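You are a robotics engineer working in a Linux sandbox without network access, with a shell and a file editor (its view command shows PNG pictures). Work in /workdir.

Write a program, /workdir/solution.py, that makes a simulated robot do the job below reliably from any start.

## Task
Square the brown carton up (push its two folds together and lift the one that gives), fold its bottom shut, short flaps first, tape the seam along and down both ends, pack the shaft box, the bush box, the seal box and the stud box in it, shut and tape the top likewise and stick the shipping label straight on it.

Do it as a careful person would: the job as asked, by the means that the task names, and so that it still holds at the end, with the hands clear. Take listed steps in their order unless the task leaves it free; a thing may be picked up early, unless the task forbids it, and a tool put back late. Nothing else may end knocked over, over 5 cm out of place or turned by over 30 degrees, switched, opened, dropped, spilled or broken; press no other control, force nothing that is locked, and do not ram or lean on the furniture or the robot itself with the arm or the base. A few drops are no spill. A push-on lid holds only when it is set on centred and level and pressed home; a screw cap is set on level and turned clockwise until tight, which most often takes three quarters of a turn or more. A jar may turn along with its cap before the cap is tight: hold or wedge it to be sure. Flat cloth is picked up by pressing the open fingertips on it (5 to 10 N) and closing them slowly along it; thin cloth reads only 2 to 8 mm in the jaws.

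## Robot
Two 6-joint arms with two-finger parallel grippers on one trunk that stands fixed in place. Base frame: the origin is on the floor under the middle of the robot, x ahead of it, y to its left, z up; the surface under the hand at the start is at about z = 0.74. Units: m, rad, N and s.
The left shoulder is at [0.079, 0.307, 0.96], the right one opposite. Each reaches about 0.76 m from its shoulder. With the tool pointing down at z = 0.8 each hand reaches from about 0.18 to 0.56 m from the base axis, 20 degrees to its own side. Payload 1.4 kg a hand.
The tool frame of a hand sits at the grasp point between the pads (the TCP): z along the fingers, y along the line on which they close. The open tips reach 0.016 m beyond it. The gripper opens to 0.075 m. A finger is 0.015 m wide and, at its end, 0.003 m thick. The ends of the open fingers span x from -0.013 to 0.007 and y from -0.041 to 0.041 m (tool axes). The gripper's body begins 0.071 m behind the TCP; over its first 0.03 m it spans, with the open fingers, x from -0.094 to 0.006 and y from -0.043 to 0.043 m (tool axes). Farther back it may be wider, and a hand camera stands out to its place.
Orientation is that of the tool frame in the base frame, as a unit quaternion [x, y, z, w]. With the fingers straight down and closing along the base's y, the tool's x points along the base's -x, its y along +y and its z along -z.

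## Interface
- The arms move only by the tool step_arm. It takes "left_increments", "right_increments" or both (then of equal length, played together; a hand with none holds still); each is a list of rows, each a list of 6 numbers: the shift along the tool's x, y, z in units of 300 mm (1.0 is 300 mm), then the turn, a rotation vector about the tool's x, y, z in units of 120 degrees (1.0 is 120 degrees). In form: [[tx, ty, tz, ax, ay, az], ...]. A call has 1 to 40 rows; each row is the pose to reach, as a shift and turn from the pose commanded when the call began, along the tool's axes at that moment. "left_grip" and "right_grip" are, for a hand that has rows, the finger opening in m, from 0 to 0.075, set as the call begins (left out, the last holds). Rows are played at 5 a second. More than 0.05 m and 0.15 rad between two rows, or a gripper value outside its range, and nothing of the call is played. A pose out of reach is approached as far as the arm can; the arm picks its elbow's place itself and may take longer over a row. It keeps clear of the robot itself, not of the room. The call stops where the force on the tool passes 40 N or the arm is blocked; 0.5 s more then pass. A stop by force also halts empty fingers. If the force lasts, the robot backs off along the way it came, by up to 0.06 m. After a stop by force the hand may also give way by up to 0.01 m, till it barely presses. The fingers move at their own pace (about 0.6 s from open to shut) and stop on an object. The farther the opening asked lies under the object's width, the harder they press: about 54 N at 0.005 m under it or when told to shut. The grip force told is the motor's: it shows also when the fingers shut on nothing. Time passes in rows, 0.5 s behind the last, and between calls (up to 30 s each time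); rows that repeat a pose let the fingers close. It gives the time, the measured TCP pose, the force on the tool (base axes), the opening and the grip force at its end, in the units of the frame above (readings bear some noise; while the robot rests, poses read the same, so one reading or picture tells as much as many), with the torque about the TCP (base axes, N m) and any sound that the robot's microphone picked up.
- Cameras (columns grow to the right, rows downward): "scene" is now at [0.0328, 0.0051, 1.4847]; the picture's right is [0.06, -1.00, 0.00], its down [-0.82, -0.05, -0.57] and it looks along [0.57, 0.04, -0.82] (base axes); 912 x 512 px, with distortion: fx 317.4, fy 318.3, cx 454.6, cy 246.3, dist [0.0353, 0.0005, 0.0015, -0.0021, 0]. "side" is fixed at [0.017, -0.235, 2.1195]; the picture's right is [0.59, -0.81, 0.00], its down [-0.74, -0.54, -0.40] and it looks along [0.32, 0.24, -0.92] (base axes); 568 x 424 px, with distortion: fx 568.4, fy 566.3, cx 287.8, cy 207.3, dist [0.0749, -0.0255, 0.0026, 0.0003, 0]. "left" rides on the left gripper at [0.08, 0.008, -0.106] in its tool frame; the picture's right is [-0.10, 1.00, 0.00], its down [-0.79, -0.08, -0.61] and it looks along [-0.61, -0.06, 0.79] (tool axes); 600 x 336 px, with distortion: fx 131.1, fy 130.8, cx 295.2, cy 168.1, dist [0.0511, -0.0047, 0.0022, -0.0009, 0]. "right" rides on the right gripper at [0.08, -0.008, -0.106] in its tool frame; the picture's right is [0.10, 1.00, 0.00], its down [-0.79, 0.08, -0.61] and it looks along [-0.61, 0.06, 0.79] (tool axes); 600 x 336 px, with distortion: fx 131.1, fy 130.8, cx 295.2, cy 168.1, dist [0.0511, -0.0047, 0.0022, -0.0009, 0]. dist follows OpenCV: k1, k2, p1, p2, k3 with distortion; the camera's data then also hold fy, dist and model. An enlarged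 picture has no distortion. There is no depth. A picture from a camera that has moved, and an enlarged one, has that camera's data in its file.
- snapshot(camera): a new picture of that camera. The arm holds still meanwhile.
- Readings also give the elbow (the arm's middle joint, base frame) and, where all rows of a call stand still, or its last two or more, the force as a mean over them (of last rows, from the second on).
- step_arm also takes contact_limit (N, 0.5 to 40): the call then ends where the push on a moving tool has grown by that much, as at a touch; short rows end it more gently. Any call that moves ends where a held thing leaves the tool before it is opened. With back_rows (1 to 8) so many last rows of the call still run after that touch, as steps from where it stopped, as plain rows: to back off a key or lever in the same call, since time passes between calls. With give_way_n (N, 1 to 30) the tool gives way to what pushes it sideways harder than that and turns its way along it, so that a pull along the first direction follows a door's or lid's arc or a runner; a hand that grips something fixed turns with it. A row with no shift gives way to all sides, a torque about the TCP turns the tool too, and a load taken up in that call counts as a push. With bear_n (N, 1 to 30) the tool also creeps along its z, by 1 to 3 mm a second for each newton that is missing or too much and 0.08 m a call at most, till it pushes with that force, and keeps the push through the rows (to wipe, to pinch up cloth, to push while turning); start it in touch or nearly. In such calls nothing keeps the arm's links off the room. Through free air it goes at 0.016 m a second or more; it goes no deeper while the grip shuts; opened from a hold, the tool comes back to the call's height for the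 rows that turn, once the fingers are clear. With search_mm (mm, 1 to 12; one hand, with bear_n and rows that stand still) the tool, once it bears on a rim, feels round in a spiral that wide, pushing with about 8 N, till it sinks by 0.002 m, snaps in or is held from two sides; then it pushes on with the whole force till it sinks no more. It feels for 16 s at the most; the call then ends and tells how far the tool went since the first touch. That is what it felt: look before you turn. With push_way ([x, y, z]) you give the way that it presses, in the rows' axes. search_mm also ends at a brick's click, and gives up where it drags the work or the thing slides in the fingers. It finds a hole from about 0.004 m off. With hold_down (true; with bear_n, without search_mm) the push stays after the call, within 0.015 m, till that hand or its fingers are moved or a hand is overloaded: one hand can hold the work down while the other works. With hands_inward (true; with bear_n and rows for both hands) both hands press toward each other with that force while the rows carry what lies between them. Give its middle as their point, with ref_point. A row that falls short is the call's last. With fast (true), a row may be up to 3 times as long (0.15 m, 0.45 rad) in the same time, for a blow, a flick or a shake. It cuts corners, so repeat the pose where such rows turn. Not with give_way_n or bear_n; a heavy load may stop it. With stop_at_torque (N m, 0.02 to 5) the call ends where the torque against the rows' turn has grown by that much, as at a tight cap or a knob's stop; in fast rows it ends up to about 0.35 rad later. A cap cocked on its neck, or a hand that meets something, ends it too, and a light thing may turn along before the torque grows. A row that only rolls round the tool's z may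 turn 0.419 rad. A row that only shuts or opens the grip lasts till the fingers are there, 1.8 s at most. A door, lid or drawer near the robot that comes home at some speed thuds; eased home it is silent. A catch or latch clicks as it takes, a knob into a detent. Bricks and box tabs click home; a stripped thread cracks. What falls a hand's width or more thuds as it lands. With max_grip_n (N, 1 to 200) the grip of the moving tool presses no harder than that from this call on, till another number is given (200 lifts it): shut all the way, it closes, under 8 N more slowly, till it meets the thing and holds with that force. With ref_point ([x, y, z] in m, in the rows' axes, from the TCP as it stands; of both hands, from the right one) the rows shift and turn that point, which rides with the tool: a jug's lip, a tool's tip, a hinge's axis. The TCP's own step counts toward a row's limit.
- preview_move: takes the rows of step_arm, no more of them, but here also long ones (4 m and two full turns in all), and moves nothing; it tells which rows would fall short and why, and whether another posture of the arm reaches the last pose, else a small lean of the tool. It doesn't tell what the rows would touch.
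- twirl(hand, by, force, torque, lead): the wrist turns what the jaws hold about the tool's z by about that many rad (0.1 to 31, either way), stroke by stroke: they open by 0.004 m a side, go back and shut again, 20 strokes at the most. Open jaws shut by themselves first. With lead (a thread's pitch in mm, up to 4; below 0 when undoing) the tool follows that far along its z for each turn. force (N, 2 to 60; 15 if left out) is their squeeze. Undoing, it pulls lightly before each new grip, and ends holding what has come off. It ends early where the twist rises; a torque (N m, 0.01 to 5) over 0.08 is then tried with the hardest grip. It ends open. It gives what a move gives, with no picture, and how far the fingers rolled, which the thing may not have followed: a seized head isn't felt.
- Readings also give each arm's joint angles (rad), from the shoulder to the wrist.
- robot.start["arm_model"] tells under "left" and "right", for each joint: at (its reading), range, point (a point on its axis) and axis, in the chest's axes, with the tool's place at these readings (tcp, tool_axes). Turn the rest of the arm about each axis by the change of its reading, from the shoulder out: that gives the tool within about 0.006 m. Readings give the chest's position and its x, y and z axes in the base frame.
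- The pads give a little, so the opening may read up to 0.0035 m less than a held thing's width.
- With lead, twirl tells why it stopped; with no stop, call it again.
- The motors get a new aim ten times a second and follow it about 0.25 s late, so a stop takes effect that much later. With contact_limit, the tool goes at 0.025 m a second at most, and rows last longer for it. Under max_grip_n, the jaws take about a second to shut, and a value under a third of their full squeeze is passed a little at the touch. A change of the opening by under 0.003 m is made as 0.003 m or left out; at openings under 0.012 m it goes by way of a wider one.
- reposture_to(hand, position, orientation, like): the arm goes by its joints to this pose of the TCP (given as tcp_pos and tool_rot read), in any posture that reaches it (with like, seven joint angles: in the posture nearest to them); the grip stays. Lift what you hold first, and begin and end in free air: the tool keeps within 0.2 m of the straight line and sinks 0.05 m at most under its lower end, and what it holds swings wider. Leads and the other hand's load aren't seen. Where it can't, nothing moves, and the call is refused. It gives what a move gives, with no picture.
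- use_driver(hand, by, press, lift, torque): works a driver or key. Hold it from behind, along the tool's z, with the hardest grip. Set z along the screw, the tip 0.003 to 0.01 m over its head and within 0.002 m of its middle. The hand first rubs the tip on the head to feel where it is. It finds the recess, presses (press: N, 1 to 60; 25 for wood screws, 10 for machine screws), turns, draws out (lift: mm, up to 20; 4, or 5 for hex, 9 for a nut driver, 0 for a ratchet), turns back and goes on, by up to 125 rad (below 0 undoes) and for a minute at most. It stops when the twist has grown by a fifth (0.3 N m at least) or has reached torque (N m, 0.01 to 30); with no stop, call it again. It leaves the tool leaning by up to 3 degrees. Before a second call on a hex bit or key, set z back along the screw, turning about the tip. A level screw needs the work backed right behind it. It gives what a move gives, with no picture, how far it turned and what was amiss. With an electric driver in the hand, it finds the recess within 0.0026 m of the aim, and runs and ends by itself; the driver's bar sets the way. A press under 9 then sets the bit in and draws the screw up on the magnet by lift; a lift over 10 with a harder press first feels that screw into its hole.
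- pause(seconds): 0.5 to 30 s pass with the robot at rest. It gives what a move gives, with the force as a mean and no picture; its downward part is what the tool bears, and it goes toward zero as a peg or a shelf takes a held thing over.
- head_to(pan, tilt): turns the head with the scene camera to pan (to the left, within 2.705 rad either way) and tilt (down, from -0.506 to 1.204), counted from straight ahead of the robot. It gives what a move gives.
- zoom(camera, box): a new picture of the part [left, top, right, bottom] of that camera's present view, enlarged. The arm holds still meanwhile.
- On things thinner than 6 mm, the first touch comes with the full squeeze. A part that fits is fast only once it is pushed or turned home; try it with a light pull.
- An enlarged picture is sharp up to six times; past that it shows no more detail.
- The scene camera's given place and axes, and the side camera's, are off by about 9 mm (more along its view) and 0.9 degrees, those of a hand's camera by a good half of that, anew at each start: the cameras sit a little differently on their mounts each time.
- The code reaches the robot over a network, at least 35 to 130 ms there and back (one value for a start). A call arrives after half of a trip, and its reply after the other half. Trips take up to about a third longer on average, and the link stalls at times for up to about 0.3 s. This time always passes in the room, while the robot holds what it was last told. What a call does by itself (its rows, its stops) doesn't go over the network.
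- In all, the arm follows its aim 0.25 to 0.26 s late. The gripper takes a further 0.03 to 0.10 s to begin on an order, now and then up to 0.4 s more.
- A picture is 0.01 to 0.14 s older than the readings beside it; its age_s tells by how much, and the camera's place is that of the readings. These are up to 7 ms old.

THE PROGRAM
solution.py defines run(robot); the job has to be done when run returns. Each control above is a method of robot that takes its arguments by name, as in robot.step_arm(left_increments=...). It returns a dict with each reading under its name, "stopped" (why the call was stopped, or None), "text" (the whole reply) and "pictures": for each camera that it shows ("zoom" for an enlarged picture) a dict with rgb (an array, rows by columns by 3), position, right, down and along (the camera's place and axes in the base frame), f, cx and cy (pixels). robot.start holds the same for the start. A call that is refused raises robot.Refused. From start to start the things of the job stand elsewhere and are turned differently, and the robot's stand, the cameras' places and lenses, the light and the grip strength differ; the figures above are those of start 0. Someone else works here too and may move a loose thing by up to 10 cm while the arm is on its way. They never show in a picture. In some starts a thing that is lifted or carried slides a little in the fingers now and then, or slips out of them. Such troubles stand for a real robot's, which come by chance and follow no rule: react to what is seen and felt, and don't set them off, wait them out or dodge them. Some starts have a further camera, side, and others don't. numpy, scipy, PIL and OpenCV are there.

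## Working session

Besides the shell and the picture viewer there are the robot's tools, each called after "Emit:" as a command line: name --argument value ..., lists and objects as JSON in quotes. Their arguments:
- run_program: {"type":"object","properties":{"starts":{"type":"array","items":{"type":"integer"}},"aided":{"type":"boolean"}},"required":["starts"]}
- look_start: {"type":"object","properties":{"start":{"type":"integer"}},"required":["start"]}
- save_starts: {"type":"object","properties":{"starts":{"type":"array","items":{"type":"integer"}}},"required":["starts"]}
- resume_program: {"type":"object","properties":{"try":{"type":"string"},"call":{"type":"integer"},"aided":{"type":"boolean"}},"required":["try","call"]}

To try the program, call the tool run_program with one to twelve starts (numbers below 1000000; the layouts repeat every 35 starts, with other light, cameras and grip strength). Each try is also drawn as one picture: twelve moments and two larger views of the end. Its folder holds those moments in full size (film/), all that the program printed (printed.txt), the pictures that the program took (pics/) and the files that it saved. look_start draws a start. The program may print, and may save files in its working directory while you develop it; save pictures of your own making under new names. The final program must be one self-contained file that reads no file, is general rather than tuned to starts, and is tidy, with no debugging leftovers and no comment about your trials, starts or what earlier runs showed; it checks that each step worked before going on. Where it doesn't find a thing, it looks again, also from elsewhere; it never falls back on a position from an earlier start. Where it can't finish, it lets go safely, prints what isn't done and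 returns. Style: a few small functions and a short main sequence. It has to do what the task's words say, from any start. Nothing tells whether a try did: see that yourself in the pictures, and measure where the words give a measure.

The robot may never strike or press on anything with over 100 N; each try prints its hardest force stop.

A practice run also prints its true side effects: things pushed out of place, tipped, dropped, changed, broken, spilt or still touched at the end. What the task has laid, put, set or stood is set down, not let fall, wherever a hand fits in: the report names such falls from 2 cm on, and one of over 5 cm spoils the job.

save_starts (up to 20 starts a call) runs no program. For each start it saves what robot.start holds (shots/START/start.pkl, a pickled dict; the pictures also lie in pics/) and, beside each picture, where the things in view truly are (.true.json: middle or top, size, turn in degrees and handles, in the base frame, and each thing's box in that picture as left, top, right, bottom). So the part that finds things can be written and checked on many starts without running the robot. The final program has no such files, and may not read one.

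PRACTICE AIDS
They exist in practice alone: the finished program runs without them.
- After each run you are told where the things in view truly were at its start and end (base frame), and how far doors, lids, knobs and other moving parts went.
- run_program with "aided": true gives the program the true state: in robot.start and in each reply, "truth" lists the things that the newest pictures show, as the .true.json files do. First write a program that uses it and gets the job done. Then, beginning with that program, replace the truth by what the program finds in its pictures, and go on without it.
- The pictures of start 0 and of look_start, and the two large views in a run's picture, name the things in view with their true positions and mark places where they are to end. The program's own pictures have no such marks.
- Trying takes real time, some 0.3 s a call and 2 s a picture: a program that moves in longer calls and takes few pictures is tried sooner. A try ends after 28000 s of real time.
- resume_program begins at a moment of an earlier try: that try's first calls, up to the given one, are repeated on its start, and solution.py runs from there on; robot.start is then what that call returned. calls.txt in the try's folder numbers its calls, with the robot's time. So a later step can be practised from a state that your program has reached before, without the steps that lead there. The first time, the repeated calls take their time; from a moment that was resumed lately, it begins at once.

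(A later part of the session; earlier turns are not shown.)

```bash
cd /workdir && sed -n 1,480p src/e_job.py
```

```text
# ---------------------------------------------------------------- picking and placing

def pick(rig, hand, name, grasp, width, force):
    """Takes a thing by this grasp (a pose in its frame) and lifts it a little; False if the jaws missed it."""
    place, gun = rig.places[name], name == 'gun'
    T, above = place @ grasp, (0.07 if gun else 0.055) * Z
    behind = moved(T, -0.022 * gun * place[:3, 0])
    rig.travel(hand, moved(behind, above), min(0.075, width + 0.03))
    if has_moved(rig, hand, name):
        return False
    rig.track({hand: [moved(behind, above - 0.015 * Z), behind] + [T] * gun}, cap=3)
    rig.grip(hand, 0, force)
    rig.shift(**{hand: above - 0.017 * Z})
    if abs(rig.opening(hand) - width) > 0.007:
        rig.move({hand: T})
        rig.grip(hand, 0.075)
        rig.shift(**{hand: above})
        return False
    rig.holds[hand], rig.grasps[hand], rig.load[hand] = name, grasp, balls_of(name, np.linalg.inv(grasp))
    del rig.blocks[name]
    return True


def persist(rig, action):
    """Does something with a thing in the hand, and begins anew if the thing slips out."""
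    for _ in range(4):
        try:
            return action()
        except Slipped as slip:
            print(slip)
            rig.withdraw()
            find(rig, slip.name)
    raise Trouble('a thing kept slipping from the fingers')


def release(rig, hand, place, spread=0.03):
    name = rig.holds.pop(hand)
    rig.grip(hand, min(0.075, rig.opening(hand) + spread))
    rig.load[hand] = NOTHING
    note(rig, name, place)


def set_down(rig, hand, place):
    T, up = place @ rig.grasps[hand], 0.075 if rig.holds[hand] == 'gun' else 0.065
    rig.travel(hand, moved(T, 0.04 * Z), step=0.03)
    rig.track({hand: moved(T, 0.015 * Z)}, tries=2)
    rig.move({hand: [moved(rig.told[hand], -0.015 * Z), moved(T, -0.002 * Z)]}, 0.008)
    release(rig, hand, place)
    rig.shift(**{hand: up * Z})


def on_table(rig, points):
    """How far the outermost of these points lies inside the table's edges."""
    return -clearance(np.c_[points[:, :2], np.full((len(points), 2), [-1, 0])][:, None], [rig.table]).max()


def spots(xs, ys, yaws, z=TABLE):
    return [flat(x, y, yaw, z) for x in xs for y in ys for yaw in yaws]


def slide(rig, paths, down, cap):
    """Sets the fingertips down on a thing, and takes it along their paths from where they come to stand."""
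    for hand, path in paths.items():
        rig.travel(hand, moved(path[0], 0.03 * Z), 0)
    rig.track({hand: moved(path[0], 0.012 * Z) for hand, path in paths.items()}, cap=3, tries=2)
    rig.slacken(*paths)
    rig.move({hand: [path[0], pushing(hand, path[0], -down * Z)] for hand, path in paths.items()}, 0.01)
    offsets = {hand: (tip_of(rig.at(hand)) - tip_of(path[0])) * [1, 1, 0] for hand, path in paths.items()}
    count = min(map(len, paths.values()))
    for k in (*range(1, count), count - 1):
        ways = {hand: unit_rows(tip_of(path[k]) - tip_of(path[k - 1])) for hand, path in paths.items()}
        rig.track({hand: rig.level(hand, moved(path[k], offsets[hand] + 0.005 * ways[hand])) for hand, path in paths.items()},
                  cap, step=0.012, push={hand: 2 * way - down * Z for hand, way in ways.items()})
    rig.shift(**dict.fromkeys(paths, 0.05 * Z))


def drag(rig, start, goal, points, down):
    """Slides the carton with a fingertip of each hand on its top, at the first of that hand's points that serves."""
    longest = max(np.linalg.norm(put(goal, point) - put(start, point)) for hand in HANDS for point in points[hand])
    places = [between(start, goal, s) for s in np.linspace(0, 1, 2 * int(longest / 0.05) + 3)]
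    paths, some = {}, slice(None, None, len(places) // 2)
    for hand in HANDS:
        def room(path):
            between_arms = min((apart([left], [right]) for left, right in zip(paths.get('left', [])[some], path[some])), default=1)
            return min(0.012, between_arms - 0.005, rig.rate(hand, [moved(T, up * Z) for T in path[some] for up in (0.01, 0.035)], ('carton',)))

        paths[hand] = best([[tip(put(C, point), aim(-azimuth * SIGN[hand], lean)) for C in places]
                            for point in points[hand] for lean in (20, 10, 30) for azimuth in (45, 20, 70, 0)], room, -0.007)
    slide(rig, paths, down, 4.5)


# ---------------------------------------------------------------- the gun

TAPING_GRASP = pose(HANDLE, aim(180))


def plain_grasp(lean):
    return pose(HANDLE, aim(0, lean))


def gun_room(rig, place, grasps):
    """Room to spare for the gun at this place, and for the hand at these grasps."""
    balls = balls_of('gun', moved(place, 0.012 * Z))
    room = clearance(balls[None], rig.obstacles(('gun', 'table')))[0]
    return min(room, on_table(rig, balls[6:]), *(rig.rate('right', moved(place @ G, up * Z), ('gun',), 0.05) + 0.3 * (up - 0.01) for G in grasps for up in (0.01, 0.05)))


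def take_gun(rig, grasp):
    for _ in range(4):
        if 'right' in rig.holds:
            return
        find(rig, 'gun')
        if not pick(rig, 'right', 'gun', grasp, 0.022, 200):
            rig.retire('right')
    if 'right' not in rig.holds:
        raise Trouble('the tape gun could not be taken')


def move_gun(rig, grasp, place):
    def carry():
        take_gun(rig, grasp)
        set_down(rig, 'right', place)

    persist(rig, carry)


def turning_place(rig, C, height, lean):
    """The room at the place on the carton where the gun can lie so that the hand can take it either way round, and that place."""
    def room(T):
        poses = [moved(T @ G, up * Z) for G in (plain_grasp(lean), TAPING_GRASP) for up in (0.02, 0.055)]
        spare = 0.1 * margin('right', poses)
        return spare - 0.05 if spare < 0 else min(clearance(balls_of('gun', T)[None], rig.obstacles(('gun', 'carton', 'table')))[0], rig.rate('right', poses, ('gun', 'carton'), 0.05))

    xs, ys = (np.arange(-0.06, 0.07, 0.03), np.arange(-0.24, 0.04, 0.03)) if height < 0.05 else ((-0.03, 0), (-0.06, -0.03, 0, 0.03))
    places = [pose(put(C, [x, y, height]), turn(Z, yaw)) @ pose([-0.03, 0, 0]) for x in xs for y in ys for yaw in range(-100, -20, 10)]
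    return highest(places, room)


def park_gun(rig):
    """Lays the gun, held for taping, as far to the right as there is room."""
    places = spots(np.arange(0.25, 0.6, 0.03), np.arange(-0.63, -0.1, 0.03), range(75, 300, 15))
    places = sorted((T for T in places if margin('right', T @ TAPING_GRASP) > 0.12), key=lambda T: balls_of('gun', T)[:, 1].max())
    place = next((T for T in places if gun_room(rig, T, [TAPING_GRASP]) > 0.012), None)
    if place is None:
        raise Trouble('there is no room for the tape gun')
    move_gun(rig, TAPING_GRASP, place)


def home_lean(rig, ignore=()):
    return best((15, 25, 8, 0), lambda lean: min(0.015, rig.rate('right', [moved(rig.places['gun home'] @ plain_grasp(lean), up * Z) for up in (0, 0.065)], ('gun', 'table') + ignore)))


def ready_gun(rig):
    """Turns the gun round, since the wrist can tape with it only when it holds it back to front."""
    lean = home_lean(rig)
    move_gun(rig, plain_grasp(lean), turning_place(rig, rig.places['carton'], 0.012, lean)[1])
    park_gun(rig)


FINISHING = [C for yaw in (25, 0, 90) for C in spots((0.44, 0.48, 0.41), (0.05, 0.09, 0.13), [yaw])]


def return_gun(rig):
    """Lays the gun where it was found; if need be, it is first turned round again on the finished carton."""
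    def room(C):
        beside = clearance(balls_of('gun', home)[None], [block(C, *SHAPES['top shut'][0])])[0]
        return min(0.018, standing_room(rig, C, 0.1), beside - 0.025, turning_place(rig, C, top, lean)[0])

    home, top, lean = rig.places['gun home'], CREASE['top'] + 0.003, home_lean(rig, ('carton',))
    if rig.places['gun'][2, 3] < TABLE + 0.05 and not near(rig.places['gun'], home, 0.1, 45):
        C = slide_shut(rig, 'top shut', best(FINISHING, room), lambda C, tries: room(C) > 0.01 - 0.003 * tries)
        move_gun(rig, TAPING_GRASP, turning_place(rig, C, top, lean)[1])
    for _ in range(3):
        move_gun(rig, plain_grasp(lean), home)
        rig.retire()
        if near(find(rig, 'gun'), home, 0.03, 20):
            return
    raise Trouble('the tape gun does not lie where it was found')


# ---------------------------------------------------------------- squaring and turning

def at_fold(C, hand, point, lean=45):
    return C @ tip(point, turn(X, -lean * SIGN[hand]) @ aim(0))


def fold_at(angle):
    """The right fold of the carton as it is opened."""
    return np.array([0, -0.12, 0.004]) + 0.168 * turn(X, -angle) @ -Y


def clamp(C, hand, centre, pitch, out=0.0):
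    """Fingertips against an end wall."""
    R = turn(Y, pitch) @ axes(turn(X, -78 * SIGN[hand]) @ -Z, Z)
    return C @ tip(centre + (0.12 + out) * SIGN[hand] * Y - 0.005 * R[:, 0], R)


# For each quarter turn: the tilts (0 is bottom up), how far the bottom reaches, the grip point and the jaws' opening.
TURNS = {1: ((-90, 0), DEPTH + FLAP, np.array([0, 0, 0.02]), 0.05),
         2: ((0, -90), DEPTH + 0.004, np.array([0.02, 0, 0]), 0.05),
         3: ((-90, -180), DEPTH + 0.004, np.array([0.02, 0, 0.01]), 0.035)}


def quarter_turn(number, start, goal):
    """Frames, grip points and angles by which the carton is turned."""
    tilts, bottom, grip, _ = TURNS[number]

    def height(tilt):
        up = np.cos(np.radians(tilt))
        return max(-up * bottom, up * (DEPTH + FLAP)) + 0.089 * abs(np.sin(np.radians(tilt)))

    shares = np.r_[0, np.linspace(0, 1, 10), 1]
    lifts = np.r_[0, np.full(10, 0.03), 0]
    turned = shares * (tilts[1] - tilts[0])
    return [(between(start, goal, s), (height(tilts[0] + a) + lift) * Z + turn(Y, a) @ grip, a + 90 * (number > 1))
            for s, a, lift in zip(shares, turned, lifts)]


def turn_plan(rig, number, start, goal, ignore=()):
    """The room that a quarter turn leaves, and each hand's best roll for it."""
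    stages, rolls, spare = quarter_turn(number, start, goal), {}, 1

    def rate(hand, roll):
        poses = [clamp(C, hand, p, a + roll) for C, p, a in stages[4:9:2]]
        poses += [clamp(C, hand, p, a + roll, out) for C, p, a in (stages[0], stages[-1]) for out in (0, 0.02)]
        return rig.rate(hand, poses, ('carton',) + ignore, TURNS[number][3])

    for hand in HANDS[::-1]:
        room, rolls[hand] = max((rate(hand, roll), roll) for roll in (-90, -75, -60, -45))
        spare = min(spare, room)
        if ignore and spare < -0.01:
            break
    return spare, rolls


def stations():
    """Places where the carton faces the robot, so that both hands reach it alike."""
    return [flat(x, y, np.degrees(np.arctan2(y, x - 0.06)) + skew)
            for x in (0.39, 0.42, 0.45, 0.48) for y in np.arange(0, 0.21, 0.03) for skew in (-6, -3, 0, 3)]


def outline(C, low, high):
    return put(C, [[x, y, 0] for x in (low[0], high[0]) for y in (low[1], high[1])])


def standing_room(rig, C, half):
    """Room round the carton that reaches so far across, and how safely it stands on the table."""
    rim = np.vstack([rod([x, -0.125, 0.03], [x, 0.125, 0.03], 0, 4) for x in (-half, half)])
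    return min(clearance(np.c_[put(C, rim[:, :3]), rim[:, 3]][None], rig.obstacles(('carton', 'table', *BOXES)))[0],
               on_table(rig, outline(C, [-0.04, -0.12], [0.04, 0.12])) - 0.015)


def rate_station(rig, C):
    room = min(standing_room(rig, C, 0.137), 0.01 + 0.1 * pinch_hold('bottom', 1, [(C, 0)])[0])
    return room if room < 0 else min(room, *(turn_plan(rig, n, C, C, tuple(BOXES))[0] for n in TURNS))


def rate_bench(rig, C):
    """How well the open carton stands for folding its short flaps and for packing."""
    return min(standing_room(rig, C, 0.1), 0.1 * margin('left', inside(C, 'stud box', *PACKING['stud box'][:2], 0.02, 0)),
               0.1 * pinch_hold('bottom', 1, [(C, 0)])[0], 0.1 * pinch_hold('top', -1, [(C, 0), (C, TRAP)])[0],
               *(short_flap_skew(rig, C, end, hand)[0] for hand in HANDS for end in CREASE))


def rate_squaring(rig, C, station):
    boxes = tuple(BOXES)
    poses = {'left': [at_fold(C, 'left', [0, 0.14, 0.02]), at_fold(C, 'left', [0, 0.12, 0.03], 62)],
             'right': [nudge(C, 0.01, 0, 0.03), cradle(C, 10, 0.06), cradle(C, 90), cradle(C, 135)]}
    rim = np.vstack([rod([x, -0.29, 0.02], [x, 0.12, 0.02], 0, 9) for x in (-0.137, 0, 0.137)])
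    room = clearance(np.c_[put(C, rim[:, :3]), rim[:, 3]][None], rig.obstacles(boxes + ('carton', 'table')))[0]
    spare = min(room, on_table(rig, outline(C, [-0.05, -0.29], [0.05, 0.14])) - 0.01,
                *(rig.rate(hand, poses[hand], boxes + ('carton', 'table')) for hand in HANDS))
    return spare - 0.02 if spare < -0.02 else min(spare, turn_plan(rig, 1, C, station, boxes)[0])


def flat_room(C):
    return block(C, [-0.145, -0.3, 0], [0.145, 0.135, 0.2])


def choose_places(rig):
    """Where the carton is turned, where its flaps are folded, where it is taped and where it is squared."""
    now = rig.places['carton']
    station = best(stations(), lambda C: min(rate_station(rig, C), 0.01) - 0.02 * gap(C, flat(0.44, 0, 0))[0], -0.005)
    bench = best([station] + spots((0.39, 0.42, 0.45), (0, 0.04, 0.08), (0, 8)), lambda C: min(rate_bench(rig, C), 0.01) - 0.01 * gap(C, station)[0], 0)
    options = spots(np.arange(0.38, 0.49, 0.02), np.arange(0, 0.22, 0.03), range(-1, 24, 6))
    awkward = [name for name in BOXES if not box_grasps(rig, name, rig.places[name])]

    def score(C):
        return (min(rate_squaring(rig, C, station), 0.012) - 0.01 * gap(C, now)[0]
                - 0.002 * sum(stands_clear(name, rig.places[name], ([flat_room(C)], None)) < 0 for name in awkward))

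    rough = best(options, score, -0.02)
    squaring = flat(*climb(lambda values: score(flat(*values)), np.r_[rough[:2, 3], yaw_of(rough)], (0.01, 0.015, 3), 2)[1])
    rig.places.update(station=station, bench=bench, squaring=squaring, **{end + ' taping': taping_place(rig, end, bench) for end in CREASE})


LEFT_FOLD, RUN_UP, JAWS = 0.121 * Y, 0.016 * Y, 0.028


def squeeze(C, right, fold, force, left_lean=38, lift=1):
    """Commands under which the right hand, at this pose, pushes its fold toward the left fingertip."""
    way = C[:3, :3] @ unit(LEFT_FOLD - fold) * force
    return {'left': pushing('left', at_fold(C, 'left', LEFT_FOLD, left_lean), -way * [0.85, 0.85, 0] - (2 + 0.25 * force) * Z),
            'right': pushing('right', right, way + lift * Z)}


def span(rig):
    return np.linalg.norm(tip_of(rig.at('left')) - tip_of(rig.at('right')))


def nudge(C, jaws, angle, out=0.0):
    """The right hand with its upper fingertip in the middle of the fold; at angle 0 the lower one is on the table."""
    reach = (jaws / 2 + 0.003) * np.sqrt(0.5)
    return at_fold(C, 'right', fold_at(angle) + [0, -0.002 - reach - out, reach - 0.006])


def meet_folds(rig, C, jaws):
    """Stands the left fingertip on the table as a stop and pushes the carton up to it; C is where it then lies."""
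    poses = {'left': at_fold(C, 'left', LEFT_FOLD, 38), 'right': nudge(C, jaws, 0, 0.03)}
    for hand, T in poses.items():
        rig.travel(hand, moved(T, 0.035 * Z), jaws * (hand == 'right'))
    rig.track({hand: moved(T, 0.012 * Z) for hand, T in poses.items()}, cap=3)
    rig.move({hand: [T, pushing(hand, T, -(7 if hand == 'left' else 3) * Z)] for hand, T in poses.items()}, 0.008)
    hover = (rig.at('right')[2, 3] - poses['right'][2, 3] + 0.002) * Z
    rig.track({'right': [moved(nudge(C, jaws, 0, out), hover) for out in (0.03, 0.015)]}, cap=2, step=0.008)
    log('hover', hover[2], rig.at('right')[2, 3] - poses['right'][2, 3] - hover[2], tip_of(rig.at('left'))[2])
    return rig.move(squeeze(C, moved(nudge(C, jaws, 0), hover), fold_at(0), 10, lift=0), 0.006)


def press_folds(rig, C, jaws, stages):
    steps = [squeeze(C, nudge(C, jaws, angle), fold_at(angle), force) for angle, force in stages]
    rig.move({hand: [step[hand] for step in steps] for hand in HANDS}, 0.008)


def crack_open(rig, C, jaws):
    """Pushes the folds together and lifts the right one, which gives; False if the carton stayed flat."""
    if not meet_folds(rig, C, jaws):
        return False
    before = span(rig)
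    for stages in (((2, 24), (2, 24), (5, 24), (5, 24), (9, 22)), ((16, 16), (22, 12), (27, 10))):
        press_folds(rig, C, jaws, stages)
        log('crack', true_shear(rig), round(1000 * (span(rig) - before), 1))
        if span(rig) < before - 0.025:
            return False
    for stages in (((33, 8.5), (40, 7.5)), ((50, 7), (60, 6.5))):
        if span(rig) > before - 0.005:
            press_folds(rig, C, jaws, ((20, 4), (5, 2)))
            return False
        press_folds(rig, C, jaws, stages)
        log('crack', true_shear(rig), round(1000 * (span(rig) - before), 1))
    return True


def cradle(C, angle, out=0.0):
    """The right jaws, open by JAWS, astride the right fold."""
    below = max(angle, 45)
    lower = JAWS * np.sqrt(0.5) / np.sin(np.radians(below)) * turn(X, -below) @ Y
    return at_fold(C, 'right', fold_at(angle) + lower + JAWS / 2 * turn(X, -45) @ Z - out * Y)


def lift_fold(rig, C, angles):
    """Lifts the fold in the right jaws through these angles; False if the carton does not follow."""
    steps = [squeeze(C, cradle(C, a), fold_at(a), np.interp(a, [10, 22, 30, 45, 60, 90], [18, 14, 11.5, 8.5, 6.5, 4.5]),
                     np.interp(a, [10, 30, 75, 105], [38, 45, 45, 62])) for a in angles]
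    rig.insist({hand: [step[hand] for step in steps] for hand in HANDS}, 0.009, {'right': JAWS})
    log('lift', angles[-1], true_shear(rig), rig.at('right')[:3, 3] - cradle(C, angles[-1])[:3, 3], tip_of(rig.at('left')) - put(C, LEFT_FOLD), round(span(rig), 3))
    if span(rig) < np.linalg.norm(LEFT_FOLD - fold_at(angles[-1])) + 0.03:
        return True
    rig.insist({'right': [cradle(C, a) for a in np.linspace(angles[-1], 10, 6)]}, 0.012)
    rig.grip('right', 0.07)
    rig.insist({'right': cradle(C, 10, 0.07)}, 0.012)
    return False


def take_fold(rig, C, shear):
    """Stands the left fingertip down as a stop and lifts the fold of a carton that is ajar already."""
    stop, angle = at_fold(C, 'left', LEFT_FOLD, 38), max(13, shear)
    rig.travel('left', moved(stop, 0.035 * Z), 0)
    rig.move({'left': [stop, pushing('left', stop, -7 * Z)]}, 0.008)
    rig.travel('right', cradle(C, angle, 0.07), 0.07)
    rig.move({'right': [cradle(C, angle, 0.05), cradle(C, angle, RUN_UP[1])]}, 0.012)
    rig.grip('right', JAWS)
    return all(lift_fold(rig, C, (a,)) for a in (14, 22, 30, 45, 60) if a > shear)


def square_up(rig):
    """Opens the carton and bends it past square, so that it springs back to square."""
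    for jaws in (0.007, 0.01, 0.004, 0.007, 0.01, None):
        C, shear = find_tube(rig)
        if abs(shear - 90) < 12:
            return C @ pose(-WIDTH * np.cos(np.radians(shear)) * Y)
        if jaws is None or shear > 90:
            raise Trouble('the carton could not be squared')
        C = (place_flat(rig) if shear < 15 else C) @ pose(RUN_UP)
        opened = crack_open(rig, C, jaws) if shear < 5.5 else take_fold(rig, C, shear)
        if opened and all(lift_fold(rig, C, angles) for angles in ((75,), (90, 105), (120,), (130,))):
            rig.call('pause', seconds=30)
            rig.insist({'right': [cradle(C, a) for a in (120, 105, 90)] + [backed(cradle(C, 85), 0.04)]}, 0.012)
            rig.insist({'left': at_fold(C, 'left', LEFT_FOLD + [0, 0.03, 0.004], 62)}, 0.012)
            rig.shift(left=C[:3, :3] @ [0, 0.03, 0.06])
        else:
            rig.shift(left=C[:3, :3] @ [0, 0.02, 0.05], right=C[:3, :3] @ [0, -0.05, 0.03])


def turn_over(rig, number, start, before, after):
    """Turns the carton by a quarter between both hands and sets it down at the station."""
    spare, rolls = turn_plan(rig, number, start, rig.places['station'])
    log('turn', number, spare, rolls)
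    if spare < -0.035:
        raise Trouble('the carton stands where it cannot be turned')
    plan, gives = quarter_turn(number, start, rig.places['station']), dict.fromkeys(HANDS, 0.0)

    def poses(stages, out=0.0, force=0.0):
        return {hand: [pushing(hand, clamp(C, hand, p, a + rolls[hand], gives[hand] + out), -force * SIGN[hand] * C[:3, 1]) for C, p, a in stages]
                for hand in HANDS}

    for hand, (T,) in poses(plan[:1], 0.02).items():
        rig.travel(hand, T, TURNS[number][3])
    rig.move(poses(plan[:1]), 0.012)
    rig.move(poses(plan[:1], force=6), 0.011)
    gives = {hand: np.clip(SIGN[hand] * start[:3, 1] @ (tip_of(rig.at(hand)) - tip_of(T)), -0.025, 0.025) for hand, (T,) in poses(plan[:1]).items()}
    log(' gives', gives)
    for stages in (plan[:2], plan[2:7], plan[7:-1], plan[-1:]):
        rig.insist(poses(stages, force=6.3), 0.011)
        log(' turning', turn_report(rig, stages[-1]))
    rig.move(poses(plan[-1:], 0.008), 0.006)
    rig.move(poses(plan[-1:], 0.04))
    note(rig, 'carton', rig.places['station'], after)
    if not has_turned(rig, before, after):
        raise Trouble('the carton did not turn')


def turn_bottom_up(rig):
    turn_over(rig, 1, square_up(rig), 'tube', 'bottom open')


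# ---------------------------------------------------------------- the flaps

TRAP = 47   # bent so far, a long flap stays over the short ones


def on_flap(C, end, way, angle, R, out, aside, up=0.068):
    """The hand, turned by R, with its fingertip on the outside of the flap that folds this way."""
    crease = CREASE[end] * Z - way * [WIDTH, LENGTH, 0] - 0.0035 * abs(way[1]) * Z
    return C @ tip(crease + aside + turn(np.cross(Z, way), angle) @ (up * Z - out * way), R)


def short_flap(C, end, hand, skew, angle, out=0.002):
    R = aim(-90 * SIGN[hand] + skew, np.interp(angle, [0, 30, 70, 130], [60, 45, 45, 15]))
    return on_flap(C, end, -SIGN[hand] * Y, angle, R, out, 0.025 * (end == 'top' and hand == 'right') * X)


def short_flap_skew(rig, C, end, hand):
    """The room that a hand has at its short flap, and how far it is best turned for it."""
    return max((min(0.012, rig.rate(hand, [short_flap(C, end, hand, skew, *at) for at in ((0, 0.04), (30, 0.06), (70,), (97,), (125,), (155,))], ('carton', *BOXES)))
                - 1e-5 * abs(skew), skew) for skew in (0, -12, 12, -24, 24))


def long_flap(C, end, hand, angle, out=0.003, azimuth=-125, up=0.068):
    """The left fingertip on the outside of the far long flap, or the right one on that of the near one."""
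    aims = ((azimuth, 50, 0), (-90, 25, -22)) if hand == 'left' else ((0, 65, 0), (0, 35, 0))
    R = aim(*(np.interp(angle, [0, 90], pair) for pair in zip(*aims)))
    return on_flap(C, end, -SIGN[hand] * X, angle, R, out, 0, up)


def pinch(C, end, hold, angle, out=0.0):
    """The left jaws round a long flap's edge; the hold tells which flap (1 is the far one), where along it and the hand's lean."""
    side, along, lean = hold
    return C @ pose([side * WIDTH, along, CREASE[end]], turn(Y, -side * angle)) @ pose((0.072 + 0.004 * (lean > 70) + out) * Z, aim(-90, lean))


def pinch_hold(end, side, stages):
    """The margin that the joints keep through stages of the carton's place and the flap's angle, and the hold that is best for it."""
    return highest([(side, *way) for way in ((0.06, 50), (0.06, 62), (0.03, 62), (0.03, 68), (0.02, 75))],
                   lambda hold: min(0.15, margin('left', [pinch(C, end, hold, angle, out) for C, angle in stages for out in (0, 0.04)])))


def take_flap(rig, C, end, hold, angle):
```

```bash
cd /workdir && sed -n 481,900p src/e_job.py
```

```text
    rig.travel('left', pinch(C, end, hold, angle, 0.04), 0.07)
    rig.track({'left': [pinch(C, end, hold, angle, out) for out in (0.025, 0)]}, cap=3)
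    rig.grip('left', 0)


def leave_flap(rig, C, end, hold, angle):
    rig.grip('left', 0.05)
    rig.shift(left=pinch(C, end, hold, angle, 0.02)[:3, 3] - pinch(C, end, hold, angle)[:3, 3])
    rig.track({'left': pinch(C, end, hold, angle, 0.052)}, cap=3, tries=2)


def bend(rig, on, spans, cap=12, force=0, brace=None):
    """Bends flaps through their spans of angles; the fingertips wait for the card, so as not to slide down it.

    brace gives the hand that keeps the carton in place meanwhile, its pose and how hard it bears down."""
    angle, last, stalls = min(a for a, _ in spans.values()), max(b for _, b in spans.values()), 0
    for _ in range(8 + int(last - angle) // 8):
        goals, ways, push = {}, {}, {}
        for hand, span in spans.items():
            a = np.clip(angle, *span)
            goals[hand], ways[hand] = on(hand, a), unit(tip_of(on(hand, a + 1)) - tip_of(on(hand, a - 1)))
            push[hand] = force * min(1, (a - span[0]) / 28) * ways[hand]
        if brace:
            hand, T, down = brace
            goals[hand], ways[hand] = rig.level(hand, T) if down else T, sum(ways.values()) * [-1, -1, 0]
            push[hand] = sum(push.values()) * [-1, -1, 0] - down * Z
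        rig.track(goals, cap, push=push)
        lag = sum((tip_of(T) - tip_of(rig.at(hand))) @ ways[hand] for hand, T in goals.items()) / len(spans) / 0.0012
        log(' bend', round(angle), round(lag))
        stalls = (stalls + 1) * (lag > 19)
        if angle == last and lag < 6 or stalls > 3:
            return
        angle = min(last, angle + np.clip(20 - lag, 0, 14))


def bend_short_flaps(rig, C, end, angles):
    """Bends both flaps far in and holds them, since card springs back; over the boxes the near long flap traps the right one."""
    deepest = {'left': 155, 'right': 155} if end == 'bottom' else {'left': 146, 'right': 97}
    skews = {hand: short_flap_skew(rig, C, end, hand)[1] for hand in HANDS}
    first = {hand: np.clip(angles[hand] - 10, -5, 70) for hand in HANDS}

    def on(hand, *at):
        return short_flap(C, end, hand, skews[hand], *at)

    def leave(*hands):
        rig.insist({hand: [on(hand, a) for a in np.linspace(deepest[hand], 45, 8)] + [on(hand, 30, 0.06)] for hand in hands}, 0.025)

    for hand in HANDS:
        rig.travel(hand, on(hand, first[hand], 0.04), 0)
    rig.track({hand: on(hand, first[hand], 0.015) for hand in HANDS}, cap=3)
    note(rig, 'carton', C, end + ' folded')
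    ahead = max(HANDS, key=first.get)
    if abs(first['left'] - first['right']) > 25:
        first[ahead] = 97
        bend(rig, on, {ahead: (angles[ahead], 97)})
    bend(rig, on, {hand: (first[hand], deepest[hand]) for hand in HANDS})
    rig.call('pause', seconds=30)
    if end == 'bottom':
        return leave(*HANDS)
    leave('left')
    C, upright = find_held_carton(rig, 'top folded'), max(0, angles['near'])
    hold = pinch_hold(end, -1, [(C, upright), (C, TRAP)])[1]
    take_flap(rig, C, end, hold, upright)
    rig.track({'left': [pinch(C, end, hold, a) for a in (*np.linspace(upright, TRAP, 5)[1:], TRAP)]}, cap=4, step=0.01)
    rig.call('pause', seconds=10)
    leave('right')
    rig.track({'left': [pinch(C, end, hold, a) for a in (38, 28)]}, cap=4, step=0.01)
    leave_flap(rig, C, end, hold, 28)


def fold_short_flaps(rig, end):
    for tries in range(4):
        find_carton(rig)
        if min(rig.flaps[hand] for hand in HANDS) > 76:
            return
        if tries == 3:
            raise Trouble('the short flaps would not stay in')
        bend_short_flaps(rig, on_bench(rig, end), end, rig.flaps)
        rig.retire()


def swing_to(rig, end, goal):
    """Slides and turns the open carton, which has just been seen, by one of its long flaps."""
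    C = rig.places['carton']
    for _ in range(3):
        if near(C, goal, 0.015, 4.5):
            break
        places, angles = [between(C, goal, s) for s in np.linspace(0, 1, 6)], {1: rig.flaps['far'], -1: rig.flaps['near']}
        holds = [pinch_hold(end, side, [(T, angle) for T in (*places[::2], goal)]) for side, angle in angles.items()]
        hold = max(holds, key=lambda pair: min(pair[0], 0.03) - 0.001 * angles[pair[1][0]] + 0.02 * pair[1][0])[1]
        rig.retire('right')
        take_flap(rig, C, end, hold, angles[hold[0]])
        rig.track({'left': [pinch(T, end, hold, angles[hold[0]]) for T in places[1:] + [goal]]}, cap=6, step=0.012)
        leave_flap(rig, goal, end, hold, angles[hold[0]])
        note(rig, 'carton', goal, rig.shape)
        C = find_carton(rig)
    return C


def on_bench(rig, end):
    """Where the carton, which has just been seen, stands after it has been moved to the bench if need be."""
    return rig.places['carton'] if rate_bench(rig, rig.places['carton']) > 0.003 else swing_to(rig, end, rig.places['bench'])


def long_flap_azimuth(rig, C, end, ignore=()):
    """The room that the hands have at the long flaps, and from where the left one best comes."""
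    right = [long_flap(C, end, 'right', *at) for at in ((0, 0.035), (35, 0.05), (60,), (88,))]
    brace = [long_flap(C, end, 'right', a, 0, up=0.04) for a in (0, 28)]

    def room(azimuth):
        left = [long_flap(C, end, 'left', *at, azimuth=azimuth) for at in ((0, 0.035), (35, 0.05), (45,), (88,))]
        return min(0.012, rig.rate('left', left, ('carton', *ignore)), apart(left, brace) - 0.005, apart(left[-1:], right)) - 1e-5 * azimuth

    spare, azimuth = highest((-155, -145, -135, -125, -115), room)
    return min(spare, rig.rate('right', right, ('carton', *ignore))), azimuth


def bend_long_flaps(rig, C, end, angles):
    """Bends one long flap down after the other, and the other hand keeps the carton from sliding away."""
    def on(hand, angle, out=0.003, up=0.068):
        return long_flap(C, end, hand, angle, out, azimuth, up)

    azimuth = long_flap_azimuth(rig, C, end)[1]
    for hand in HANDS[::-1]:
        rig.travel(hand, on(hand, angles[hand], 0.035), 0.04 * (hand == 'right'))
    rig.track({'right': on('right', angles['right'], 0.015, 0.04)}, cap=3)
    brace = 'right', on('right', angles['right'], 0, 0.04), 0
    for hand in HANDS:
        rig.slacken(hand)
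        rig.track({hand: on(hand, angles[hand], 0.015)}, cap=3)
        bend(rig, on, {hand: (angles[hand] - 5, 88)}, 7, 4.5, brace)
        brace = hand, on(hand, 88), 11
        rig.slacken(hand)
        rig.move({hand: pushing(hand, on(hand, 88), -11 * Z)}, 0.012)
    rig.call('pause', seconds=4)
    rig.move({hand: [on(hand, a) for a in (75, 62, 50)] + [on(hand, 35, 0.05)] for hand in HANDS}, 0.02)


def fold_long_flaps(rig, end):
    """Turns the carton to where it is taped, and bends its long flaps until they stay half shut."""
    for tries in range(4):
        C = find_carton(rig)
        if rig.flaps['far'] < 25 or not near(C, rig.places[end + ' taping'], 0.045, 15):
            C = swing_to(rig, end, rig.places[end + ' taping'])
        if min(rig.flaps['far'], rig.flaps['near']) > 40:
            return note(rig, 'carton', C, end + ' ajar')
        if tries < 3:
            bend_long_flaps(rig, C, end, {'left': rig.flaps['far'], 'right': rig.flaps['near']})
            rig.retire()
    raise Trouble('the long flaps would not stay down')


# ---------------------------------------------------------------- taping

def gun_on(C, end, along, up, tilt):
    """The right hand's pose with the roller's middle at this place on the seam's plane."""
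    R = turn(X, tilt) @ np.column_stack([-Z, -Y, -X])
    return C @ pose([0, along, CREASE[end] + 0.0035 + up] - R @ ROLLER, R) @ TAPING_GRASP


def press_on(C, end, across, along, R, up=0.0):
    return C @ tip([across, along, CREASE[end] + 0.0035 + up], R)


# The fingertips grip only while they stand within some 40 degrees of square to the card.
FIRST_HOLD = (0, 0.088, aim(-90, 34))
STROKE = ((-0.165, -0.06, -3), (-0.162, 0.035, -3), (0, 0.012, -25), (0.12, 0.012, -48), (0.152, 0.018, -48),
          (0.137, -0.065, -48), (0.15, -0.06, -20))


def side_hold(rig, C, end):
    """The room that the left hand has while the gun goes down the left end, and how it best holds the carton then."""
    def room(hold):
        left = arm_balls('left', joints('left', press_on(C, end, *hold)), hand_balls(0))
        return min(0.015, clearance(left, [], arm)[0] - 0.028, clearance(left, [], gun)[0]) - 0.07 * hold[1]

    q = np.array([joints('right', gun_on(C, end, *at)) for at in STROKE[2:]])
    arm, gun = (arm_balls('right', q, balls).reshape(-1, 4) for balls in (hand_balls(0.022), balls_of('gun', np.linalg.inv(TAPING_GRASP))))
    holds = [(0.06, along, aim(*angles)) for along in (0, 0.04, 0.08)
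             for angles in ((-90, 25, -22), (-90, 15, -28), (-110, 28, -18), (-135, 33, -8), (-160, 34, 0))]
    holds = [hold for hold in holds if rig.rate('left', [press_on(C, end, *hold, up) for up in (0, 0.05)], ('carton', *BOXES)) > 0.01]
    return highest(holds, room)


def taping_place(rig, end, station):
    def score(C):
        ignore = ('carton', 'table', 'gun') + tuple(BOXES)
        hold = press_on(C, end, *FIRST_HOLD)
        spare = min(0.025, standing_room(rig, C, 0.1),
                    rig.rate('right', [gun_on(C, end, *at) for at in STROKE], ignore, 0.022, balls_of('gun', np.linalg.inv(TAPING_GRASP))),
                    0.2 * pinch_hold(end, 1, [(C, 0)])[0], rig.rate('left', [pushing('left', hold, -14 * Z), moved(hold, 0.085 * Z)], ignore, 0.055))
        if spare < -0.005:
            return spare
        return min(spare, long_flap_azimuth(rig, C, end, ignore)[0], side_hold(rig, C, end)[0]) + 0.1 * spare + 0.002 * (1 - gap(C, station)[1])

    return best(spots(np.arange(0.36, 0.52, 0.03), np.arange(-0.09, 0.07, 0.03), (45, 53, 60, 67)), score, -0.005)


def hold_down(rig, C, end, hold, stages, push):
    """Presses on the top with both left fingers, through stages of height and opening, and gives the hand's pose."""
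    rig.travel('left', press_on(C, end, *hold, stages[0][0]), stages[0][1])
    for up, opening in stages[1:]:
        rig.track({'left': press_on(C, end, *hold, up)}, cap=12, grip={'left': opening})
    rig.move({'left': pushing('left', press_on(C, end, *hold, 0.003), C[:3, :3] @ push)}, 0.01)
    log('hold', tip_of(rig.at('left'))[2] - C[2, 3] - CREASE[end] - 0.0035, rig.force('left'), flaps(truth(rig)))
    return press_on(C, end, *hold, 0.003)


class Stroke:
    """The roller's run over the carton; what it touches and what the camera sees tell how far off the readings are."""

    def __init__(self, rig, C, end):
        self.rig, self.C, self.end = rig, C, end
        self.error, self.doubt = np.zeros(3), 0.015 ** 2 * np.eye(3)
        self.sag, self.pull, self.across, self.brace = np.zeros(6), np.zeros(3), 0.0, None

    def seam(self):
        return moved(self.C, (CREASE[self.end] + 0.0035) * Z)

    def place(self):
        """Where the roller's middle is, across, along and above the seam."""
        return put(np.linalg.inv(self.seam()), put(self.rig.at('right') @ np.linalg.inv(TAPING_GRASP), ROLLER) + self.error)

    def learn(self, ways, point):
        """Takes in that the roller's middle lies level with the point in each of these ways."""
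        ways = np.atleast_2d(ways)
        self.doubt += 0.004 ** 2 * np.eye(3)
        gain = self.doubt @ ways.T @ np.linalg.inv(ways @ self.doubt @ ways.T + 0.002 ** 2 * np.eye(len(ways)))
        self.error += gain @ ways @ (point - put(self.seam(), self.place()))
        self.doubt -= gain @ ways @ self.doubt

    def sight(self, least=0.42):
        found = find_roller(self.rig, put(self.seam(), self.place()), least)
        if found is not None:
            self.learn(*found)

    def roll(self, along, up, tilt, push=(0, 0), tries=1, step=0.01):
        """Runs the roller to this place, pushing along and up with these forces and pulling as the tape asks.

        The left hand, if it braces the carton, takes up half of the push along."""
        free, R = np.r_[0, push] == 0, self.C[:3, :3]
        T = moved(gun_on(self.C, self.end, along, up, tilt), self.across * R[:, 0] - self.error)
        gun, q = T @ np.linalg.inv(TAPING_GRASP), joints('right', T)
        J = R.T @ jacobian('right', q, put(gun, ROLLER))
        for _ in range(tries):
            self.pull *= free
            lead = J.T @ (self.pull + np.r_[0, push]) / STIFFNESS + lead_for('right', T, 4.5 * Z, put(gun, [0.03, 0, 0.029]))
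            goals = {'right': tool('right', q + lead + self.sag)}
            if self.brace is not None:
                goals['left'] = pushing('left', self.brace, R @ [0, 1.5 - push[0] / 2, -14])
            self.rig.insist(goals, step)
            miss = free * ([self.across, along, up] - self.place())
            self.pull = np.clip(self.pull + 0.7 * np.linalg.solve(J / STIFFNESS @ J.T, miss), -9, 9)
            log('roll', (along, up, tilt), push, roller_report(self.rig, self.C, self.end), 'est', (self.place() * 1000).round(), 'pull', self.pull.round(1), self.rig.heard[-12:])
            if np.linalg.norm(miss) < 0.004:
                break
        return T

    def settle(self, *at):
        """Goes to a place in free air and learns how far the arm sags there."""
        T = self.roll(*at, step=0.02)
        self.sag += 0.8 * (joints('right', T) - joints('right', self.rig.at('right')))
        self.pull = np.zeros(3)

    def touch(self, along, up, tilt, push):
        """Bears on the carton and learns where its face is."""
        self.roll(along, up, tilt, push)
        k = 1 if push[0] else 2
        if abs(self.place()[k] - (along, up)[k - 1]) > 0.028:
            raise Trouble('the roller missed the carton')
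        self.doubt += 0.008 ** 2 * np.outer(self.C[:3, k], self.C[:3, k])
        self.learn(self.C[:3, k], put(self.seam(), [0, along, up]))
        self.roll(along, self.place()[2] if k == 1 else up, tilt, push)


WALL = LENGTH + 0.0145   # where the roller's middle is as it bears on an end wall


def bring_gun(rig, end):
    """Holds the long flaps down with the left hand and brings the gun over the carton's right end."""
    take_gun(rig, TAPING_GRASP)
    C = find_carton(rig, end + ' ajar')
    hold_down(rig, C, end, FIRST_HOLD, ((0.085, 0.075), (0.048, 0.075), (0.036, 0.062), (0.025, 0.053), (0.014, 0.048), (0.005, 0.042)), [0, -3, -14])
    C = find_held_carton(rig, end + ' shut')
    rig.travel('right', gun_on(C, end, -0.15, 0.05, -3), step=0.035)
    return Stroke(rig, C, end)


def tape_right_end(rig, stroke):
    """Rolls up the right end, and again a little aside if the tape is not heard to unwind."""
    for stroke.across in (0.005, 0.016, -0.008):
        stroke.settle(-0.16, 0.03, -3)
        stroke.sight()
        stroke.roll(-0.163, -0.064, -3, tries=2, step=0.02)
        stroke.touch(-WALL, -0.064, -3, (7, 0))
        for up in (-0.04, -0.016):
            stroke.roll(-WALL, up, -3, (7, 0))
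        if 'rip' in rig.heard:
            break
        stroke.pull = np.zeros(3)
        stroke.roll(-0.16, -0.016, -3)
    stroke.across = 0.0
    stroke.roll(-WALL, 0.028, -3, tries=3)
    stroke.sight()
    stroke.roll(-0.109, 0.028, -3, tries=4)


def tape_seam(rig, stroke):
    """Rolls along the seam; half way the left hand makes room and holds the carton by its far flap."""
    stroke.touch(-0.109, 0.0125, -3, (0, -7))
    stroke.sight()
    for along, tilt in ((-0.08, -6), (-0.05, -10), (-0.02, -15)):
        stroke.roll(along, 0.0125, tilt, (0, -7))
    rig.shift(left=0.05 * Z)
    stroke.brace = hold_down(rig, stroke.C, stroke.end, side_hold(rig, stroke.C, stroke.end)[1], ((0.04, 0), (0.01, 0)), [0, 1.5, -14])
    stroke.C = find_held_carton(rig, stroke.end + ' shut')
    for along, tilt in ((0.02, -28), (0.05, -40), (0.08, -48)):
        stroke.sight(0.62)
        stroke.roll(along, 0.0125, tilt, (0, -7))
    stroke.touch(0.09, 0.0125, -48, (0, -7))
    stroke.sight(0.62)
    stroke.roll(0.113, 0.0125, -48, (0, -7), tries=2)


def tape_left_end(rig, stroke):
    """Rolls down the left end and tips the gun until its blade is heard to cut."""
    stroke.across = -0.006
    stroke.roll(0.152, 0.018, -48, tries=3)
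    stroke.roll(0.15, -0.013, -48, tries=3)
    stroke.touch(WALL, -0.013, -48, (-7, 0))
    stroke.C, rig.heard = find_held_carton(rig, stroke.end + ' shut'), ''
    stroke.roll(WALL, -0.04, -48, (-7, 0), tries=2)
    for tilt, force in ((-20, 5), (-14, 8), (-8, 9)):
        stroke.roll(WALL, -0.064, -48, (-7, 0), tries=2)
        stroke.roll(WALL, -0.064, tilt, (-force, 0))
        if 'snap' in rig.heard:
            return
    log('NOT CUT')


def lay_tape(rig, end):
    """Lays one strip up the right end, along the seam and down the left end, and cuts it."""
    stroke, rig.heard = persist(rig, lambda: bring_gun(rig, end)), ''
    tape_right_end(rig, stroke)
    tape_seam(rig, stroke)
    log('seam', rig.heard.count('rip'), rig.heard.count('snap'))
    tape_left_end(rig, stroke)
    stroke.pull = np.zeros(3)
    stroke.roll(0.15, -0.06, -25, step=0.015)
    stroke.brace = None
    rig.shift(left=0.05 * Z)
    rig.retire('left')
    stroke.roll(0.165, -0.055, -25, step=0.015)
    stroke.roll(0.17, 0.04, -35, step=0.02)
    log('taped', rig.heard.count('rip'), rig.heard.count('snap'), flaps(truth(rig)))


def tape(rig, end):
    lay_tape(rig, end)
    park_gun(rig)
    if not is_taped(rig, end):
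        raise Trouble('the tape did not stay on all the way')


def slide_shut(rig, shape, goal, serves):
    """Slides the taped carton toward the goal until its place serves."""
    height, back = (2 * WIDTH + 0.003, -0.03) if shape == 'tipped' else (CREASE[shape.split()[0]] + 0.003, -0.06)
    points = {hand: [[x, y * SIGN[hand], height] for x, y in ((0, 0.1), (back, 0.095), (back, 0.06), (back, 0.03))] for hand in HANDS}
    for tries in range(5):
        C = find_carton(rig, shape)
        if serves(C, tries):
            return C
        drag(rig, C, goal, points, 7 + 2 * (shape == 'top shut'))
    raise Trouble('the carton could not be slid into place')


def turn_taped(rig, number, before, after):
    """Brings the carton, taped at the bottom, to the station and turns it by a quarter."""
    goal = rig.places['station']
    start = slide_shut(rig, before, goal, lambda C, tries: turn_plan(rig, number, C, goal)[0] > 0.001 - 0.003 * tries or near(C, goal, 0.012, 4))
    turn_over(rig, number, start, before, after)


# ---------------------------------------------------------------- the boxes

def box_grasp(name, azimuth, lean, along=0.0):
    return pose([along, 0, max(0.021, BOXES[name][2] - 0.016)], aim(azimuth, lean))


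def work_space(rig):
    """The blocks that the carton will sweep and the balls of the left hand, as far as they come near the table."""
    F, S, A, B, T = (rig.places[name] for name in ('carton', 'squaring', 'station', 'bench', 'bottom taping'))
    blocks = [flat_room(between(F, S, s)) for s in (0, 0.5, 1)]
    blocks += [block(between(C, T, s), [-0.115, -0.15, 0], [0.115, 0.15, 0.2]) for s in (0, 0.5, 1) for C in (A, B)]
    blocks += [block(S, [-0.145, 0, 0], [0.145, 0.19, 0.2]), block(A, [-0.16, -0.15, 0], [0.16, 0.15, 0.2]),
               block(B, [0, -0.3, 0], [0.45, 0.17, 0.2])]
    poses = [at_fold(S, 'left', LEFT_FOLD + out * Y, lean) for out in (0, 0.03) for lean in (45, 62)]
    for number, start in ((1, S), (2, A), (3, A)):
        roll = turn_plan(rig, number, start, A, tuple(BOXES))[1].get('left', -60)
        poses += [clamp(C, 'left', p, a + roll, out) for C, p, a in quarter_turn(number, start, A) for out in (0, 0.03)]
    balls = arm_balls('left', np.array([joints('left', T) for T in poses]), hand_balls(0.04)).reshape(-1, 4) + [0, 0, 0, 0.018]
    return blocks, balls[balls[:, 2] - balls[:, 3] < TABLE + 0.05]


def stands_clear(name, place, space):
    return clearance(balls_of(name, place)[None], *space)[0]


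def box_grasps(rig, name, place, leans=(0, 15, -15, 30, 45), along=0.0, least=0.003):
    """Those of the grasps with these leans that the arm can make at this place of the box, the best first."""
    grasps = [pose(R=turn(Z, flip)) @ box_grasp(name, 0, lean, along) for lean in leans for flip in (0, 180)]
    opening = min(0.075, BOXES[name][1] + 0.03)
    rated = [(rig.rate('left', [moved(place @ G, up * Z) for up in (0.005, 0.065)], (name,), opening), G) for G in grasps]
    return [G for spare, G in sorted(rated, key=lambda pair: -min(pair[0], 0.008)) if spare > least]


def packing_grasps(rig, name, place, least=0.003):
    return box_grasps(rig, name, place, PACKING[name][2:3], PACKING[name][3], least)
```

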